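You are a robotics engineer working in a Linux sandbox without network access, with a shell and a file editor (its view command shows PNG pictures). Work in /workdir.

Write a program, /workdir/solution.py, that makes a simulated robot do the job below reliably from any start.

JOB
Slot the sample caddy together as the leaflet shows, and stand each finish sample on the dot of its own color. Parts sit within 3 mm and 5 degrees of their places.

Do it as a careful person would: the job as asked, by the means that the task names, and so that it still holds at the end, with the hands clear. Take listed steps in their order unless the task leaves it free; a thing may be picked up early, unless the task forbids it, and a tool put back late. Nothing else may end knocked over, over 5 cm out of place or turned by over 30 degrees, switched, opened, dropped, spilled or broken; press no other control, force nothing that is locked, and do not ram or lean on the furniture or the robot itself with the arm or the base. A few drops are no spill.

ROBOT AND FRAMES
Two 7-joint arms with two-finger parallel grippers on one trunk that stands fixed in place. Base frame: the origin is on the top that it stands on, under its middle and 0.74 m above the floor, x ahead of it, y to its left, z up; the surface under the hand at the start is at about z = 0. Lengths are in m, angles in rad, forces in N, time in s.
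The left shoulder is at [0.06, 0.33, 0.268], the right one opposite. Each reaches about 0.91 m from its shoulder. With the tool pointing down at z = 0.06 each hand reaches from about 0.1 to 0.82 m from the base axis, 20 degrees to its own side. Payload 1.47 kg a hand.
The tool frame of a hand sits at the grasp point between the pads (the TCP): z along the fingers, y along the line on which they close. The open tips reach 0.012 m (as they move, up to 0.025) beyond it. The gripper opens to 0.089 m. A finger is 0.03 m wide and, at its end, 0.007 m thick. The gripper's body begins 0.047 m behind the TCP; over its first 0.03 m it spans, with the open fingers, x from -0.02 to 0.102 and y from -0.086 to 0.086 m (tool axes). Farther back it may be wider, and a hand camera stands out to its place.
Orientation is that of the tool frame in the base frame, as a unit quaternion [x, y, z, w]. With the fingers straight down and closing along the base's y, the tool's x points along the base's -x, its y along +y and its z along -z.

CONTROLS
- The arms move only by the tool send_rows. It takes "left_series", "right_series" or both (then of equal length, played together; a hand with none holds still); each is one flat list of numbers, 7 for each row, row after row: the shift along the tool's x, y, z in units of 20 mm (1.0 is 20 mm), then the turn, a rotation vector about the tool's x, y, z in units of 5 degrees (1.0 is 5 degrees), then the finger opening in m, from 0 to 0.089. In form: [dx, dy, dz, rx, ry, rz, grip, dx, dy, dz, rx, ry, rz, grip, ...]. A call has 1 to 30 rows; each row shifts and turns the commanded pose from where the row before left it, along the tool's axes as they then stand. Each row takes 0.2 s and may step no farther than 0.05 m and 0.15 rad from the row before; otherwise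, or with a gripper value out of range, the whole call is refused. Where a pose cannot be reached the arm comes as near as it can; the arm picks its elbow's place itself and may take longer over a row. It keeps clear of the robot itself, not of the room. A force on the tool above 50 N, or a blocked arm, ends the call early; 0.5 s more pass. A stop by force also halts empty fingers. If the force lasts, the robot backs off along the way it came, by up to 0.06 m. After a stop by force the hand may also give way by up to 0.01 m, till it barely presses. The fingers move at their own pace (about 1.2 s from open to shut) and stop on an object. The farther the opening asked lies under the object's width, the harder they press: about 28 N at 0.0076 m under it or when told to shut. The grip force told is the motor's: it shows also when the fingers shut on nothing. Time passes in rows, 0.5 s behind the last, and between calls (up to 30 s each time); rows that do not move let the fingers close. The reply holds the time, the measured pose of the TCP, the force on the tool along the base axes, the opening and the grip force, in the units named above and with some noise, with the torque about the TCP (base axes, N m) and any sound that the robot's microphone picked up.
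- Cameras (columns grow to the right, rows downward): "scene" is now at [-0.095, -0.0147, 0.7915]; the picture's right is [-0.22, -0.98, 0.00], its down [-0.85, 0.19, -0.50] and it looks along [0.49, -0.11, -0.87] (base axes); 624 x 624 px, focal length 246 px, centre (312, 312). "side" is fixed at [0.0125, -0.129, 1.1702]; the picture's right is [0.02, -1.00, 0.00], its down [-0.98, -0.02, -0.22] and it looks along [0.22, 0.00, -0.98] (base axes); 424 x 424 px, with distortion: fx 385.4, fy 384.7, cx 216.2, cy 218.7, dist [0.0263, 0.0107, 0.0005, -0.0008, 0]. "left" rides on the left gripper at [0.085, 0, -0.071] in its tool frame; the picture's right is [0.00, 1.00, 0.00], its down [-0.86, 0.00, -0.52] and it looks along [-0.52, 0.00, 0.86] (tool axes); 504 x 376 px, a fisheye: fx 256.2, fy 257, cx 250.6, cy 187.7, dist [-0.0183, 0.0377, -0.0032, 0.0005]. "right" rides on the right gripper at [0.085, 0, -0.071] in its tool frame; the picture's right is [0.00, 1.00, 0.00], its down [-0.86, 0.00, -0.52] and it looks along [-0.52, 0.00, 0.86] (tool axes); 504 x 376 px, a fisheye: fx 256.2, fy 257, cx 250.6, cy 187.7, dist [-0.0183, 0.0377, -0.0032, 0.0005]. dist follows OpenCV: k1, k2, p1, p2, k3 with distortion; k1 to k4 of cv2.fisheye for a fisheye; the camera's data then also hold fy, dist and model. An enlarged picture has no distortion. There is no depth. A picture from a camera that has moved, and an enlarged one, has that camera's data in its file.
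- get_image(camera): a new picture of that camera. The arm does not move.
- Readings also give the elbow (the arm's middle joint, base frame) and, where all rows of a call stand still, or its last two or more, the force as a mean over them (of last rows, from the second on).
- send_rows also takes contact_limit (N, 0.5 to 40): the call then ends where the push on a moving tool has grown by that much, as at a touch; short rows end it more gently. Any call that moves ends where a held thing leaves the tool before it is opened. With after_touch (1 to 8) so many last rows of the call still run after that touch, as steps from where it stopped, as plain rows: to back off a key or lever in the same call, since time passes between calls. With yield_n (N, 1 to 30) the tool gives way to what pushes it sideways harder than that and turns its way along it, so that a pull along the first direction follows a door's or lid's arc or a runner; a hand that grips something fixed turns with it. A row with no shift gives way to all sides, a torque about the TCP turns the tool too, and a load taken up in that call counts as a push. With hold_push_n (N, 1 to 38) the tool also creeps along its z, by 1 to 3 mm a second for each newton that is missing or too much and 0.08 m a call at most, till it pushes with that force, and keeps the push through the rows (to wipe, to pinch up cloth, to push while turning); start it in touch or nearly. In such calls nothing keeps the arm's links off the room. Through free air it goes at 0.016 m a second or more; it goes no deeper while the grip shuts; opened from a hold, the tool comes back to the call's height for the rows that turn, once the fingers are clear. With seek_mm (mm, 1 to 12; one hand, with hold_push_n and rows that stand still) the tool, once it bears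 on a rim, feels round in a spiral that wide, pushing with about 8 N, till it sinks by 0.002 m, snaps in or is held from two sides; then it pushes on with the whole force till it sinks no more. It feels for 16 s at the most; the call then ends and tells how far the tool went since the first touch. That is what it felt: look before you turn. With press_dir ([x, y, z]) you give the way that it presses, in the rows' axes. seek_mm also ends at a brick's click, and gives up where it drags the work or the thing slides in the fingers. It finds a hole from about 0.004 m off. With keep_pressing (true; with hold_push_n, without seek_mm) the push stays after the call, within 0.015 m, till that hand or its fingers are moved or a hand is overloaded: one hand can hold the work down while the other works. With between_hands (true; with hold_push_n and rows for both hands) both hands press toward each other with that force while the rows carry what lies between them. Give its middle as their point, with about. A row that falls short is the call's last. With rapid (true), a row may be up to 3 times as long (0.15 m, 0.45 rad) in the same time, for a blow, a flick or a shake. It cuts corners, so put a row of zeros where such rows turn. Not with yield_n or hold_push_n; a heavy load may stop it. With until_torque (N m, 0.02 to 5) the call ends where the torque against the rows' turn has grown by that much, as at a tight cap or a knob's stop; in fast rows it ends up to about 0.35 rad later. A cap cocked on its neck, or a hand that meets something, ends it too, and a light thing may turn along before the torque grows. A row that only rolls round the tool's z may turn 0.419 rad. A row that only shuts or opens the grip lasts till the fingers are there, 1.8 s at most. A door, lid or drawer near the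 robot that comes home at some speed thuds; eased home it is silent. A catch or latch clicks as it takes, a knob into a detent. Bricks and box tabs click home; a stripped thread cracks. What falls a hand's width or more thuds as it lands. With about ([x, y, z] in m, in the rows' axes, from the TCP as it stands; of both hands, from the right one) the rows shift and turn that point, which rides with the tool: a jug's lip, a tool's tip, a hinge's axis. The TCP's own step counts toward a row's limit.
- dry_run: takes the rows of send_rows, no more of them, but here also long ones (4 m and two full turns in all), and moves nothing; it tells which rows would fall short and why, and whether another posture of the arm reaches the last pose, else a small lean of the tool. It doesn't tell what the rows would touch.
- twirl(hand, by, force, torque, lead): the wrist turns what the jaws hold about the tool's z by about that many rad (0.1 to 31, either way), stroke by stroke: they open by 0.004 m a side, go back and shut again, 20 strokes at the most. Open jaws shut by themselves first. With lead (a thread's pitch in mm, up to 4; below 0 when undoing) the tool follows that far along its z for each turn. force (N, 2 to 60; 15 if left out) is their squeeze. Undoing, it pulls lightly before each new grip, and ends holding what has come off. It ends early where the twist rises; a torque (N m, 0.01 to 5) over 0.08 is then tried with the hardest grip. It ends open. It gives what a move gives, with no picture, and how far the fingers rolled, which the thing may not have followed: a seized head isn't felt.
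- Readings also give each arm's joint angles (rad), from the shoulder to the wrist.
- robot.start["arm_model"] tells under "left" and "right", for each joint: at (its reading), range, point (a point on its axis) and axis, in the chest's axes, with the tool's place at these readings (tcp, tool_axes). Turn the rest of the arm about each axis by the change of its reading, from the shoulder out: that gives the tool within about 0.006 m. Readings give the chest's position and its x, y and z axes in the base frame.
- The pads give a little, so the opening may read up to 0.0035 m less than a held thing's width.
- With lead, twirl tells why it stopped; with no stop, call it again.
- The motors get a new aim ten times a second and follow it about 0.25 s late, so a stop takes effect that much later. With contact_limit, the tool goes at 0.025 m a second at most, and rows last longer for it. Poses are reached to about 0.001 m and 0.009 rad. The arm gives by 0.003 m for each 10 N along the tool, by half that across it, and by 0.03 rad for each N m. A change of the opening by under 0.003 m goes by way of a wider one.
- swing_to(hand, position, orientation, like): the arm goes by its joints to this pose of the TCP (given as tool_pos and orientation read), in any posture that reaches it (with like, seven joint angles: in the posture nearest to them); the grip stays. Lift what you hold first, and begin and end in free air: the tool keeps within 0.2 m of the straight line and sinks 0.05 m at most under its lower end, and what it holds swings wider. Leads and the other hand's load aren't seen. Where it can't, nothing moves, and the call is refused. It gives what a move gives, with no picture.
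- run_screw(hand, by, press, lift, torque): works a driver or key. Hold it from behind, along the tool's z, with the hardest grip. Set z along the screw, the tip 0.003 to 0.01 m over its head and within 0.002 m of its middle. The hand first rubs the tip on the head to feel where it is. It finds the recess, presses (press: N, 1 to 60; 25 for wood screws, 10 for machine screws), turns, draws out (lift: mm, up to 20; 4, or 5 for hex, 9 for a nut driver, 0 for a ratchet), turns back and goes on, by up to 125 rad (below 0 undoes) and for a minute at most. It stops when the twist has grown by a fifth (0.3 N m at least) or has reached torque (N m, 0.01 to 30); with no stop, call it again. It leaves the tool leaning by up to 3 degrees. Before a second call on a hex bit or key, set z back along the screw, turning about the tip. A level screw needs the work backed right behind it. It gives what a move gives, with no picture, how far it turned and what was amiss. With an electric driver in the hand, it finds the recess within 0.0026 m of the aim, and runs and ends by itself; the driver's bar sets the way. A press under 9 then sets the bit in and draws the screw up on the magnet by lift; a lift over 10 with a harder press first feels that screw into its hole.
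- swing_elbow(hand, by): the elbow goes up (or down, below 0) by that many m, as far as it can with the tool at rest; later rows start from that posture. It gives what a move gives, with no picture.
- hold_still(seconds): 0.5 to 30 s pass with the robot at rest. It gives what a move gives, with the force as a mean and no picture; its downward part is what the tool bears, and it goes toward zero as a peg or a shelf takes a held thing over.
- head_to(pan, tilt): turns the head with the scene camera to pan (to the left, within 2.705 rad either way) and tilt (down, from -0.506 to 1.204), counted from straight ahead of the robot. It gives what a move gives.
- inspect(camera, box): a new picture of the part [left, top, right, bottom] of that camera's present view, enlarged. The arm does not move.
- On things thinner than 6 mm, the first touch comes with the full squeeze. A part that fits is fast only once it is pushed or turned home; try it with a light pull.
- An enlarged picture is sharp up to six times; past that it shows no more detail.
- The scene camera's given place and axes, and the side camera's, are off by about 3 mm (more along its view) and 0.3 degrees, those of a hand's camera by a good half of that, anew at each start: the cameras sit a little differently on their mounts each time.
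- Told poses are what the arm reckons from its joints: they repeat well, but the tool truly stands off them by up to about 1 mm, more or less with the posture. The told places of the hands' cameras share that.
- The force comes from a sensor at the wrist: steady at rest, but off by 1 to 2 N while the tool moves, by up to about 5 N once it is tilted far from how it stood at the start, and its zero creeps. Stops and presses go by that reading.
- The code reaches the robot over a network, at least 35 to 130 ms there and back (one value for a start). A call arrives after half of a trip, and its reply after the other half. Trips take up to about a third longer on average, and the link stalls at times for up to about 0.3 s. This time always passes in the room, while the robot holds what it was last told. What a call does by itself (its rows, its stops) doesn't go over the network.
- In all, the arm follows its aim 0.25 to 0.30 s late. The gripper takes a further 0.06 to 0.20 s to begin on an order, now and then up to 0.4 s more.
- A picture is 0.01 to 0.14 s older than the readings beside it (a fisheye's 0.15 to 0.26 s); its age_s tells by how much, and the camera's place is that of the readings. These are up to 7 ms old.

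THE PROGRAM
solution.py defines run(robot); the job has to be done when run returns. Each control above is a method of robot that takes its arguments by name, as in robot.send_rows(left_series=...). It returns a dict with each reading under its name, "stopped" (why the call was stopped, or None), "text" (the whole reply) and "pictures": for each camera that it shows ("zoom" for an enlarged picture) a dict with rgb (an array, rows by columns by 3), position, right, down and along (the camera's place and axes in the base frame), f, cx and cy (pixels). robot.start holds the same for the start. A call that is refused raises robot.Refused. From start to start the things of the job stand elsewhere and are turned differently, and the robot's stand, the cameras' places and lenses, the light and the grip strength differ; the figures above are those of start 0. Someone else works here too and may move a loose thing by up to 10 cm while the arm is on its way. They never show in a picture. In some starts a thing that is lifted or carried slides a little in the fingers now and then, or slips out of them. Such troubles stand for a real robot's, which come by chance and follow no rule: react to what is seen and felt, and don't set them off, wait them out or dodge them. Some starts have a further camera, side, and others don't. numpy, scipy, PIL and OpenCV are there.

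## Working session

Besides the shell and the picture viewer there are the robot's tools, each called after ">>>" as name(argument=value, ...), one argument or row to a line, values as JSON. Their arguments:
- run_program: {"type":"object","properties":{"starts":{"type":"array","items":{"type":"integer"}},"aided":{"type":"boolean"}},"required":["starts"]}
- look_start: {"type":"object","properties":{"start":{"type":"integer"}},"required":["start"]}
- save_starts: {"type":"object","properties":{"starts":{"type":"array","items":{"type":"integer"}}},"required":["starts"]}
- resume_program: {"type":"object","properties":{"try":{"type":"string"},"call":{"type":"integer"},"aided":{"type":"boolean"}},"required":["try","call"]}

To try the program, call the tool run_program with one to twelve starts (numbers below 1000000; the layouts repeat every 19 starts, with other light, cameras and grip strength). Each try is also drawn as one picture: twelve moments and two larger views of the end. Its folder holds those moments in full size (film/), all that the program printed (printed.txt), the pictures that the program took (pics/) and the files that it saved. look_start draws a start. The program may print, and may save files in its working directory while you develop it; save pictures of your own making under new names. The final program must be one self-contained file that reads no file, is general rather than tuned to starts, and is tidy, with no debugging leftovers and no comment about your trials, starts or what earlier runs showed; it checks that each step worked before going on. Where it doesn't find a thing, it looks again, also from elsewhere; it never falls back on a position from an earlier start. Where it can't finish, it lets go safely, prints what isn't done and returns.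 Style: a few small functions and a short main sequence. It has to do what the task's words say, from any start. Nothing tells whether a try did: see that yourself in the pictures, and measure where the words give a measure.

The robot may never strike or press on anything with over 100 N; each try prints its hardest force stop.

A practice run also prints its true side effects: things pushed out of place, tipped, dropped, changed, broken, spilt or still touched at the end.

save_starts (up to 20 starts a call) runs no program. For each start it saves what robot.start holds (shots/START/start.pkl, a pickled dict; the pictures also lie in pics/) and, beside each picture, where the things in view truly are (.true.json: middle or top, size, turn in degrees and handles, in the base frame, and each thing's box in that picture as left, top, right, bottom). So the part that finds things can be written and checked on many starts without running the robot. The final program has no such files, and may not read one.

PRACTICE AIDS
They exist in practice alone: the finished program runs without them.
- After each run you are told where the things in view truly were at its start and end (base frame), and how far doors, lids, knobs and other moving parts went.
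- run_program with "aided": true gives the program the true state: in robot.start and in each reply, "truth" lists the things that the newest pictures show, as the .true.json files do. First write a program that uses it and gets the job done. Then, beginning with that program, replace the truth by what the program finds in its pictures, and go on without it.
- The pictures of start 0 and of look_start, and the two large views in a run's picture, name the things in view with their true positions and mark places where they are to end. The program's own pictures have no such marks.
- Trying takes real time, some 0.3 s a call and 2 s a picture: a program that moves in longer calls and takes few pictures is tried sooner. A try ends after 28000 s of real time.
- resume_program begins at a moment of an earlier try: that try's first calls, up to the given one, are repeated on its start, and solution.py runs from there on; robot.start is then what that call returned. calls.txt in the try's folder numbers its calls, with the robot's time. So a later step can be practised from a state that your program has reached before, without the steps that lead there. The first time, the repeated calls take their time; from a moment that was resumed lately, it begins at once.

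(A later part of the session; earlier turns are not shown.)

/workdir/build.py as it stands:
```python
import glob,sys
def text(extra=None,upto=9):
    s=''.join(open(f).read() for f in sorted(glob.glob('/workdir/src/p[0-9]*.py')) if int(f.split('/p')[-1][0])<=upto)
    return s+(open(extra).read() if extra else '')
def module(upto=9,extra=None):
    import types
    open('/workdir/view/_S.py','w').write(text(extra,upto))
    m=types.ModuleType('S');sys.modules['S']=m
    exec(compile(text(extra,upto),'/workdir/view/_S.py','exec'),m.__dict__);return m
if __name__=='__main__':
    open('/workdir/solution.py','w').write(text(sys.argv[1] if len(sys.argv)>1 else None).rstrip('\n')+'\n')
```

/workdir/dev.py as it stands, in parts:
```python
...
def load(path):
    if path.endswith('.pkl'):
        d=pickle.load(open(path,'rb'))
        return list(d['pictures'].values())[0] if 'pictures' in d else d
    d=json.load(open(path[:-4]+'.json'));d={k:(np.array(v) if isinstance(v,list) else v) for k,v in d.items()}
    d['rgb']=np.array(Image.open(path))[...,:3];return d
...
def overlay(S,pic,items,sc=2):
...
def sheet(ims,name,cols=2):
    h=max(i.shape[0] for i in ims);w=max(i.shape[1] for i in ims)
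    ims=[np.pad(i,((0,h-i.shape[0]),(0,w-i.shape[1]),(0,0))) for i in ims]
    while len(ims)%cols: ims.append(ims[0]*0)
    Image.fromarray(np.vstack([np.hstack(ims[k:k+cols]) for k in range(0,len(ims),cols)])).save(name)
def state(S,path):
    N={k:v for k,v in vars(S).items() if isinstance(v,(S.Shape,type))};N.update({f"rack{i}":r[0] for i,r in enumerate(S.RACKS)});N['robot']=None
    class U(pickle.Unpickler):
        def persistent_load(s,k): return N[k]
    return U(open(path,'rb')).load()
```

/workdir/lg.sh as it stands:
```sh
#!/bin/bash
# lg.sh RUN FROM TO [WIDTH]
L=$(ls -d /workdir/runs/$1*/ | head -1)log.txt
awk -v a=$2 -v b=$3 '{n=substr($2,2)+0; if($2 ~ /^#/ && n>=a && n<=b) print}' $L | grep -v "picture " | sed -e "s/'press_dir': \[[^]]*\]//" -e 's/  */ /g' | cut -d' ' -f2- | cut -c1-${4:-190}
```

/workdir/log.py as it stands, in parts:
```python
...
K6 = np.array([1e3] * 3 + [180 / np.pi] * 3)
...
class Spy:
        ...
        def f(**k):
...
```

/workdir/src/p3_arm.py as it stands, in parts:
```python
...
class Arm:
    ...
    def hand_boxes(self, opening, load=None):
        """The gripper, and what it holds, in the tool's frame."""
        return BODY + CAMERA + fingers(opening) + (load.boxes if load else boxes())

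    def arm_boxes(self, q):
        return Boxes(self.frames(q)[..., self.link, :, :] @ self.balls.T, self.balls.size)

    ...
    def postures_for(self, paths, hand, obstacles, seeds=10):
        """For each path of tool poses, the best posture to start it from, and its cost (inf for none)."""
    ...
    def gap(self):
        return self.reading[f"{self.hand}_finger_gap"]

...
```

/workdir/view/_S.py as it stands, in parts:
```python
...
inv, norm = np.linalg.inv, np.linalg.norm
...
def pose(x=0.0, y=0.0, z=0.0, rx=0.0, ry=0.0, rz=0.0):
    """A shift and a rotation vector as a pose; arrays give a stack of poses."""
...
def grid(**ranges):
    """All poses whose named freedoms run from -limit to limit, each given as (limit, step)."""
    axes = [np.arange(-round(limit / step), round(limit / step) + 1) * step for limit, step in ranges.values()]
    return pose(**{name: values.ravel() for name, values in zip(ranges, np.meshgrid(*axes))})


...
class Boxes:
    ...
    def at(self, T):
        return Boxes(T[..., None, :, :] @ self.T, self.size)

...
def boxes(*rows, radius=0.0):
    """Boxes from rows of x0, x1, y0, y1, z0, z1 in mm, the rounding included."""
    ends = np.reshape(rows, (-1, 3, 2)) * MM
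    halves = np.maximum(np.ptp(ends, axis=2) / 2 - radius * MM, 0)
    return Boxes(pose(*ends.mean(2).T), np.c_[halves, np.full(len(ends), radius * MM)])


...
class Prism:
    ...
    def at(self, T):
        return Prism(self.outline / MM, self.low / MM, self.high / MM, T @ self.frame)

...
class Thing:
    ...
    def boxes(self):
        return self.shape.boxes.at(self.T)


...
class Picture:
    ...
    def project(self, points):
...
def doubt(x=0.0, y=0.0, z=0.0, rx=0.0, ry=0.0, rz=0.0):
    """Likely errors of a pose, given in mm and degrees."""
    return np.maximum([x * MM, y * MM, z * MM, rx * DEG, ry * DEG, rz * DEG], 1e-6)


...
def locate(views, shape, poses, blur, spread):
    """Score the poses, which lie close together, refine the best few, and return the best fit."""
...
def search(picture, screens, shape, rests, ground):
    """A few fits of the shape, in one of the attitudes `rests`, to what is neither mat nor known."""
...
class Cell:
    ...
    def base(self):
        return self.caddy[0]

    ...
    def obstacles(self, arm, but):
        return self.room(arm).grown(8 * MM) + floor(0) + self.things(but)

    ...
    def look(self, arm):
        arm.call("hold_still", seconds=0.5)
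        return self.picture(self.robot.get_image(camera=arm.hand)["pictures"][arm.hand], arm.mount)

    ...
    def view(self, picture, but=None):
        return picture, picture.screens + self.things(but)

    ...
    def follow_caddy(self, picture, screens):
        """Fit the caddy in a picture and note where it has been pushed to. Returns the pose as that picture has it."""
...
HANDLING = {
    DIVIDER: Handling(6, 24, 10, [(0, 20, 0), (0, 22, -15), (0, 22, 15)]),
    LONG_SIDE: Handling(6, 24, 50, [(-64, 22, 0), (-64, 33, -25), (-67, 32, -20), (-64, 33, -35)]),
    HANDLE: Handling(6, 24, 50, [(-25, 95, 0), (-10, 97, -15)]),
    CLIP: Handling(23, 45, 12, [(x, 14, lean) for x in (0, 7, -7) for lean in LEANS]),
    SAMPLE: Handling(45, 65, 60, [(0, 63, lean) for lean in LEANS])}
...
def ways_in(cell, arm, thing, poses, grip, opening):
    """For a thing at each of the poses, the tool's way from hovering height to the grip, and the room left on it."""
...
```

```bash
cd /workdir && ./lg.sh 018_start45 392 418 200 | grep -v search
```

```text
#392 swing_to left 632.8 [314.2 424.4 282. ] F [-0.7, -0.1, -0.2] gap 0.0519 0.0 
#393 swing_to left 635.0 [ 90.6 504.6 256.3] F [-0.7, -0.3, -0.3] gap 0.0519 0.0 
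#394 send_rows left 636.3 [ 90.6 504.6 256.2] F [-0.5, -0.2, -0.2] gap 0.0648 0.0 
#396 refine track finish sample [116.72 457.65 0.06 0.02 -0.01 119.99] share 0.97 shown 0.97 close 0.91 moved [-2.31 0.22 0.06 -0. -0.02 0. ]
#397 send_rows left 643.5 [109.1 473.1 131.1] F [-0.7, -0.2, -0.3] gap 0.0648 0.1 {'contact_limit': 6} 
#399 refine track finish sample [116.57 457.59 0.16 0.1 0.07 121.34] share 0.97 shown 0.99 close 0.86 moved [ 0.02 0.17 0.1 0.09 -0.03 1.36]
#400 send_rows left 647.2 [114. 462.6 86.7] F [-0.5, -0.2, -0.2] gap 0.0648 0.0 {'contact_limit': 6} 
#401 send_rows left 649.2 [113.9 462.7 86.8] F [-0.8, -0.1, 0.0] gap 0.0444 22.9 
#402 send_rows left 651.1 [ 91.7 502. 256.8] F [-0.7, -0.3, -1.2] gap 0.0444 22.9 
#403 swing_to left 654.9 [350.9 382.3 284.5] F [-0.5, 0.0, -1.3] gap 0.0444 22.8 
#404 swing_to left 657.2 [372.8 46.6 256.3] F [-0.2, -0.1, -1.2] gap 0.0444 22.5 
#407 refine track finish sample [367.75 50.61 170.57 0.13 -0.17 -35.79] share 0.95 shown 0.86 close 0.79 moved [ 0. 0.36 1.01 -0. 0. 0.01]
#407 refine measure_held finish sample [367.83 50.43 169.57 0.09 -0.11 -35.78] share 0.96 shown 0.97 close 0.77 moved [ 0.17 0.25 0.02 -0.05 0.04 0.02]
#407 refine track caddy [347.09 116.43 19.96 0.05 0.15 -6.04] share 0.86 shown 0.91 close 0.79 moved [-0.38 -0.12 -0.04 0.04 0.16 -0.1 ]
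#407 locate caddy [347.09 116.44 19.96 0.05 0.15 -6.04] share 0.86 shown 0.91 close 0.79 moved [-0.39 -0.12 -0.04 0.04 0.16 -0.1 ]
#407 line_up tool off home [ 39.5 0.76 -144.56 -0.12 -0.2 -0.37] lag [ 0.35 0.05 0.45 -0.16 -0.08 -0.26]
#408 send_rows left 663.2 [371.4 46.7 172.7] F [-0.4, -0.4, -0.7] gap 0.0444 23.3 {'contact_limit': 6} 
#411 refine track finish sample [366.94 50.81 86.55 0.06 -0.03 -36.25] share 0.73 shown 0.84 close 0.63 moved [ 0. 0.2 0.9 -0.11 0. -0.02]
#411 locate finish sample [366.94 50.8 86.57 0.06 -0.03 -36.25] share 0.74 shown 0.84 close 0.63 moved [ 0. 0.19 0.92 -0.11 0. -0.02]
#411 refine measure_held finish sample [367.06 50.74 85.67 0.15 -0.02 -36.23] share 0.82 shown 0.97 close 0.64 moved [ 0.13 0.21 0.02 -0.03 0.04 0. ]
#411 refine track caddy [347.33 116.94 20.47 0.12 0.07 -6.01] share 0.91 shown 0.86 close 0.80 moved [0.18 0.53 0.47 0.12 0.08 0.03]
#411 line_up tool off home [ 17.97 -0.4 -62.87 -0.12 -0.16 0.2 ] lag [ 0.87 0.01 0.39 -0.19 -0.19 0.13]
#412 send_rows left 668.5 [372.3 48.2 106.9] F [-0.5, 0.8, 0.8] gap 0.0444 22.9 {'contact_limit': 8} stopped in row 4 (left hand): touch 
#412 lower True off [-0.18 1.49 -0.02]
#413 send_rows left 669.7 [371.8 47. 106.9] F [-0.5, -0.2, 0.0] gap 0.0516 0.0 
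#414 send_rows left 671.0 [371.5 46.9 196.1] F [-0.6, -0.3, -0.4] gap 0.0516 0.1 
#414 put done
#417 refine track caddy [347.3 116.88 20.11 0.12 0.09 -6.01] share 0.88 shown 0.96 close 0.79 moved [-0.02 -0.05 0.11 0.11 0.1 -0.01]
#417 refine track finish sample [368.13 50.31 19.93 0.09 0.12 -36.02] share 0.49 shown 0.61 close 0.47 moved [ 0.18 0.08 0. 0. 0. -0. ]
#417 locate finish sample [367. 52.68 21.94 0.09 0.12 -36. ] share 0.86 shown 0.59 close 0.77 moved [-2.14 1.32 -4. 0. 0. 0.02]
#417 is_seated False
#417 plan finish sample at [367. 52.68 21.94 -36. ] arm right grip [-0. 0. 87. 0. 0. 0.] q [ 0.86 0.05 0.04 1.9 0. 1.19 -0.57] cost 13 [-0.46 -0.61 -0.71]
#418 swing_to left 675.4 [605.6 139.9 780.9] F [-0.4, -0.5, 0.0] gap 0.0516 0.0 
```

```bash
cd /workdir && cat > t5.py <<'EOF'
import build,dev,sys,re,glob,numpy as np,cv2,os
S=build.module();K6=dev.K6
run='runs/018_start45'
def crop(p,im,T,r,sc):
    u,v=(p.project(T[:3,3])*sc).astype(int)
    im=np.pad(im,((r,r),(r,r),(0,0)));return im[v:v+2*r,u:u+2*r]
ims=[]
L=sorted(int(f[-8:-4]) for f in glob.glob(run+'/look_*'))
ks=[k for k in L if 403<k<=425];print(ks)
for k in ks[-8:]:
    p,c=dev.look(S,f'{run}/look_{k:04d}.pkl')
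    T=c.base.T@S.pose(0.0275,-0.064,0.05)
    sc=2 if p.fisheye else 1
    im=dev.overlay(S,p,[],sc)
    ims.append(crop(p,im,T,190,sc))
dev.sheet(ims,'view/a.png',4)
EOF
python3 t5.py
```

```text
[406, 407, 410, 411, 416, 417, 422, 425]
```

View /workdir/view/a.png

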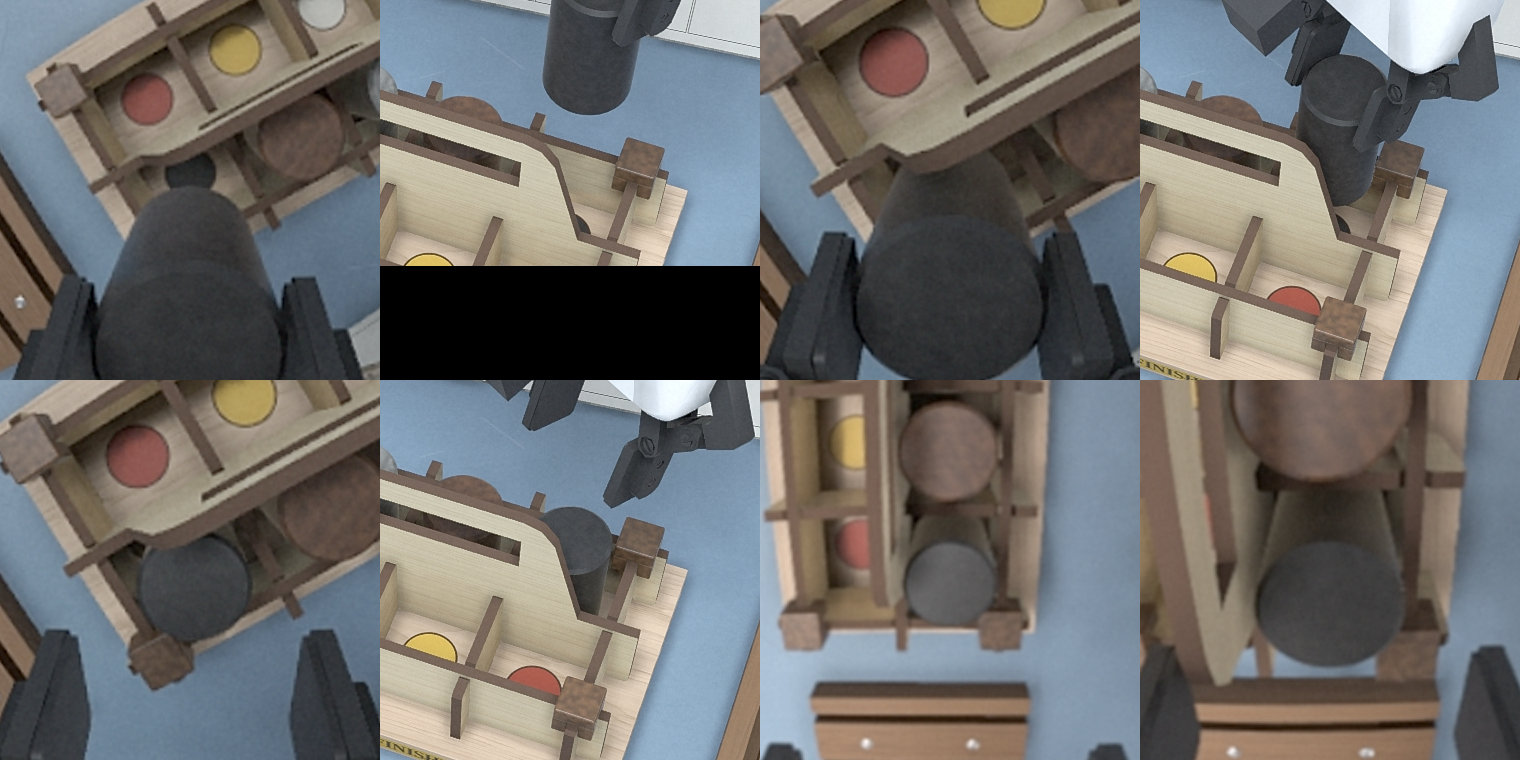

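```bash
cd /workdir && cat > t_samp.py <<'EOF'
import sys,glob,re,numpy as np,pickle,build,dev
S=build.module();np.set_printoptions(precision=1,floatmode='fixed',sign=' ')
V=lambda s:np.array(s.split(),float)
rows=[]
for run in sorted(sum((glob.glob(f'runs/{a}*') for a in sys.argv[1:]),[])):
    L=open(run+'/log.txt').read().split('\n');lag=None
    for i,l in enumerate(L):
        if ' plan ' in l: hand='left' if 'arm left' in l else 'right';lean=V(re.search(r'grip \[(.*?)\]',l).group(1))[4];kind=l.split(' at ')[0].split('plan ')[1]
        if m:=re.search(r'#(\d+) line_up tool off home \[(.*?)\] lag \[(.*?)\]',l):
            tool=pickle.load(open(f'{run}/look_{int(m.group(1)):04d}.pkl','rb'))['tools'][hand];lag=tool[:3,:3]@V(m.group(3))[:3]
        if m:=re.search(r'lower (\w+) off \[(.*?)\]',l): off=V(m.group(2))
        if (m:=re.search(r'#(\d+) is_seated (\w+)',l)) and 'sample' in kind:
            n=int(m.group(1));p,c=dev.look(S,f'{run}/look_{n-1:04d}.pkl');z,_=dev.look(S,f'{run}/look_{n:04d}.pkl')
            th=c.loose[-1];seat=S.inv(c.base.T)@th.T;T=c.follow_caddy(p,S.boxes())@seat
            vs=[c.view(q,but=th) for q in (p,z)]
            f=S.locate(vs,S.SAMPLE,T@S.grid(x=(0.006,0.001),y=(0.006,0.001)),0.0012,S.doubt(1.5,1.5,0,0,0,0))
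            e=(f.T-T)[:2,3]*1e3;rest=e-off[:2];t=tool[:2,:2].T@rest
            print(run[-2:],n,hand[0],int(lean),'lag',lag[:2],'off',off,'seen',e,'%.1f'%np.hypot(*e),'rest(tool)',t,'%.2f'%f.share);rows.append([*lag[:2],*off[:2],*e,*t])
r=np.array(rows);print('mean',r.mean(0),'std',r.std(0).round(2).tolist());print('off-lag',(r[:,2:4]-r[:,:2]).std(0).round(2).tolist())
EOF
python3 t_samp.py 017 018
```

```text
43 350 l 0 lag [ 0.0 -0.1] off [-0.0 -0.3 -0.6] seen [ 1.2 -0.0] 1.2 rest(tool) [ 1.2  0.3] 0.91
43 374 l 0 lag [ 0.2 -0.0] off [ 0.5 -0.1  0.3] seen [ 1.5  0.2] 1.6 rest(tool) [ 1.0 -0.5] 0.85
43 398 l 0 lag [-0.2 -0.0] off [-0.3  0.1  0.1] seen [ 1.1  0.3] 1.1 rest(tool) [ 1.3 -0.4] 0.85
43 423 r 0 lag [-0.1 -0.2] off [ 0.1  0.3 -0.5] seen [-0.4  0.3] 0.5 rest(tool) [ 0.4 -0.3] 0.97
43 447 r 0 lag [-0.2 -0.2] off [-0.3  0.3 -0.3] seen [-0.7 -0.0] 0.7 rest(tool) [ 0.3 -0.4] 0.93
43 471 r 0 lag [-0.1 -0.2] off [-0.1  0.3 -0.2] seen [-0.4  0.0] 0.4 rest(tool) [ 0.2 -0.3] 0.88
45 365 r 15 lag [ 0.0 -0.2] off [ 0.5  0.1  0.4] seen [ 0.1 -0.1] 0.1 rest(tool) [ 0.5 -0.0] 0.94
45 391 l 0 lag [-0.4 -0.0] off [ 0.1  0.1  0.5] seen [-1.4  0.5] 1.5 rest(tool) [ 1.5  0.3] 0.82
45 417 l 15 lag [-0.8  0.6] off [-0.2  1.5 -0.0] seen [ 2.1  2.1] 3.0 rest(tool) [-1.4  1.8] 0.83
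52 346 r 0 lag [-0.1 -0.1] off [ 0.4  0.2  0.1] seen [ 1.8  0.2] 1.8 rest(tool) [ 1.3  0.5] 0.91
52 370 r 0 lag [-0.2  0.2] off [ 0.5  0.1 -0.4] seen [ 0.8 -0.3] 0.8 rest(tool) [ 0.3  0.4] 0.84
52 395 l 0 lag [-0.0 -0.7] off [-0.0 -0.4  0.1] seen [ 0.4  0.6] 0.7 rest(tool) [ 0.3 -1.0] 0.71
52 422 r 0 lag [-0.2 -0.7] off [-0.1 -0.3 -0.3] seen [-0.2 -1.2] 1.3 rest(tool) [ 0.5  0.8] 0.95
52 446 r 0 lag [-0.0  0.3] off [-0.1  0.1 -0.2] seen [ 0.0 -0.4] 0.4 rest(tool) [ 0.2  0.5] 0.94
52 473 l 0 lag [ 0.0  0.3] off [ 0.3  0.0 -0.2] seen [ 0.8 -0.2] 0.8 rest(tool) [ 0.4  0.2] 0.88
56 350 l 0 lag [ 0.2  0.1] off [-0.5 -0.1 -0.1] seen [ 0.7  0.5] 0.9 rest(tool) [ 1.3 -0.1] 0.95
56 374 l 0 lag [-0.4  0.3] off [ 0.2 -0.2 -0.1] seen [ 0.7  0.6] 0.9 rest(tool) [ 0.4 -0.9] 0.78
56 398 l 0 lag [ 0.7  0.2] off [-0.1 -0.1 -0.6] seen [-0.1  1.1] 1.1 rest(tool) [-0.2 -1.2] 0.82
56 422 l 0 lag [-0.3 -0.1] off [ 0.0  0.1 -0.3] seen [-0.2  0.7] 0.7 rest(tool) [-0.5 -0.4] 0.98
56 446 l 0 lag [ 1.0  0.4] off [ 0.7 -0.2 -0.5] seen [ 0.7  1.1] 1.3 rest(tool) [-0.1 -1.2] 0.88
56 470 l 0 lag [-0.4  0.3] off [ 0.2 -0.1 -0.8] seen [ 0.2  0.1] 0.2 rest(tool) [-0.1 -0.2] 0.89
58 378 l 0 lag [-0.3  0.4] off [-0.8  0.3 -0.4] seen [-1.2  0.5] 1.3 rest(tool) [ 0.3  0.3] 0.95
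58 402 l 0 lag [ 0.1  0.4] off [ 0.4  0.1 -0.7] seen [ 0.5  0.2] 0.5 rest(tool) [-0.1  0.2] 0.84
58 426 l 0 lag [-0.4 -0.5] off [ 0.3  0.2 -0.1] seen [-0.7 -1.7] 1.8 rest(tool) [-0.8  2.0] 0.70
58 453 r 0 lag [ 0.6 -0.1] off [ 0.2 -0.4 -0.5] seen [-0.0 -0.4] 0.4 rest(tool) [ 0.1 -0.2] 0.99
58 477 r 0 lag [ 0.4  0.0] off [ 0.3  0.2  0.3] seen [-0.2  0.8] 0.9 rest(tool) [-0.6 -0.6] 0.90
58 501 r 0 lag [ 0.5  0.0] off [ 1.4  0.2  0.1] seen [ 1.9  1.0] 2.1 rest(tool) [ 0.4 -0.8] 0.73
mean [-0.0  0.0  0.1  0.1  0.3  0.2  0.3 -0.0] std [0.38, 0.32, 0.41, 0.35, 0.88, 0.72, 0.68, 0.76]
off-lag [0.43, 0.38]
```

```bash
cd /workdir && cat > t5.py <<'EOF'
import build,dev,sys,re,glob,numpy as np,cv2,os
S=build.module();K6=dev.K6
c,places=dev.state(S,glob.glob('runs/018_start51/state_10_*')[0])
t=[t for t in c.loose if t.shape is S.CLIP][0];how=S.HANDLING[S.CLIP];arm=c.arms[1]
own=arm.arm_boxes(arm.q)[arm.link<1]
for op in (0.045,0.033):
  for r,g in enumerate(how.grips):
    poses=t.T@t.shape.turns
    paths,gaps=S.ways_in(c,arm,t,poses,g,op)
    hand=arm.hand_boxes(op)
    sg=hand.at(paths.reshape(-1,4,4)).gap(own).reshape(4,-1).min(1)
    for k in range(4):
        if sg[k]>0.008 and gaps[k]>0:
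            q,cost=arm.postures_for(paths[k:k+1],S.BODY,c.obstacles(arm,t),seeds=30)
            print(op,r,k,'self %.0f room %.0f'%(sg[k]*1e3,gaps[k]*1e3),q[0],cost)
print(arm.limits)
EOF
python3 t5.py; grep -h "locate" runs/01[678]*/log.txt | grep -v -E "caddy|base" | awk '{print}' | wc -l;  grep -n "left the tool\|thud\|sound" runs/01*/log.txt runs/018_start57/calls.txt | cut -c1-250
```

```text
0.045 2 1 self 10 room 11 [ 0.77 -2.17 -0.62  2.59 -0.56  2.6   1.63] [inf]
0.045 4 1 self 12 room 7 [ 0.19 -1.14 -1.06  2.45 -0.59  1.95  0.69] [3.69]
0.045 10 2 self 9 room 7 [-1.16 -0.97 -0.95  2.56 -0.34  1.67 -2.21] [6.18]
0.045 12 2 self 11 room 4 [-0.68 -1.   -1.42  2.16 -0.39  1.86 -2.19] [3.58]
0.045 16 1 self 16 room 11 [ 0.77 -2.16 -0.63  2.58 -0.58  2.6   1.61] [inf]
0.045 18 0 self 9 room 7 [-1.15 -0.98 -0.96  2.56 -0.34  1.68  0.95] [6.21]
0.045 18 1 self 18 room 7 [ 0.21 -1.12 -1.07  2.43 -0.59  1.94  0.68] [3.36]
0.033 2 1 self 11 room 10 [ 0.77 -2.17 -0.62  2.59 -0.56  2.6   1.63] [inf]
0.033 3 2 self 9 room 7 [-1.17 -1.   -0.94  2.58 -0.34  1.68 -2.18] [7.73]
0.033 4 0 self 9 room 7 [-0.71 -1.68 -1.04  2.51 -0.62  2.04  1.55] [8.28]
0.033 4 1 self 13 room 7 [ 0.32 -1.35 -1.07  2.42 -0.65  2.09  0.86] [3.65]
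0.033 5 2 self 11 room 3 [-0.72 -0.92 -1.41  2.19 -0.34  1.82 -2.24] [3.59]
0.033 8 2 self 10 room 10 [ 1.11 -2.43  0.12  2.55 -0.13  2.79  0.36] [inf]
0.033 10 2 self 13 room 7 [-1.18 -0.96 -0.95  2.56 -0.33  1.67 -2.22] [6.17]
0.033 12 2 self 15 room 3 [-0.68 -1.   -1.42  2.16 -0.39  1.86 -2.19] [3.58]
0.033 16 0 self 10 room 10 [ 1.47 -2.38  0.31  2.55  0.12  2.8  -2.3 ] [inf]
0.033 16 1 self 18 room 10 [ 0.77 -2.16 -0.63  2.58 -0.58  2.6   1.61] [inf]
0.033 18 0 self 13 room 7 [-1.2  -0.93 -0.93  2.56 -0.31  1.66  0.9 ] [6.19]
0.033 18 1 self 20 room 7 [ 0.21 -1.12 -1.07  2.43 -0.59  1.94  0.68] [3.36]
[[-3.05 -2.02 -3.05 -0.05 -3.05 -1.66 -3.05]
 [ 3.05  2.06  3.05  3.16  3.05  3.11  3.05]]
209
runs/018_start57/log.txt:264:55 #156     send_rows right 273.0 [ 396.  -333.   204.6] F [-0.1, 0.4, 0.8] gap 0.0 22.5  stopped in row 6 (right hand): the held thing left the tool; the commanded pose is now the measured one 
```

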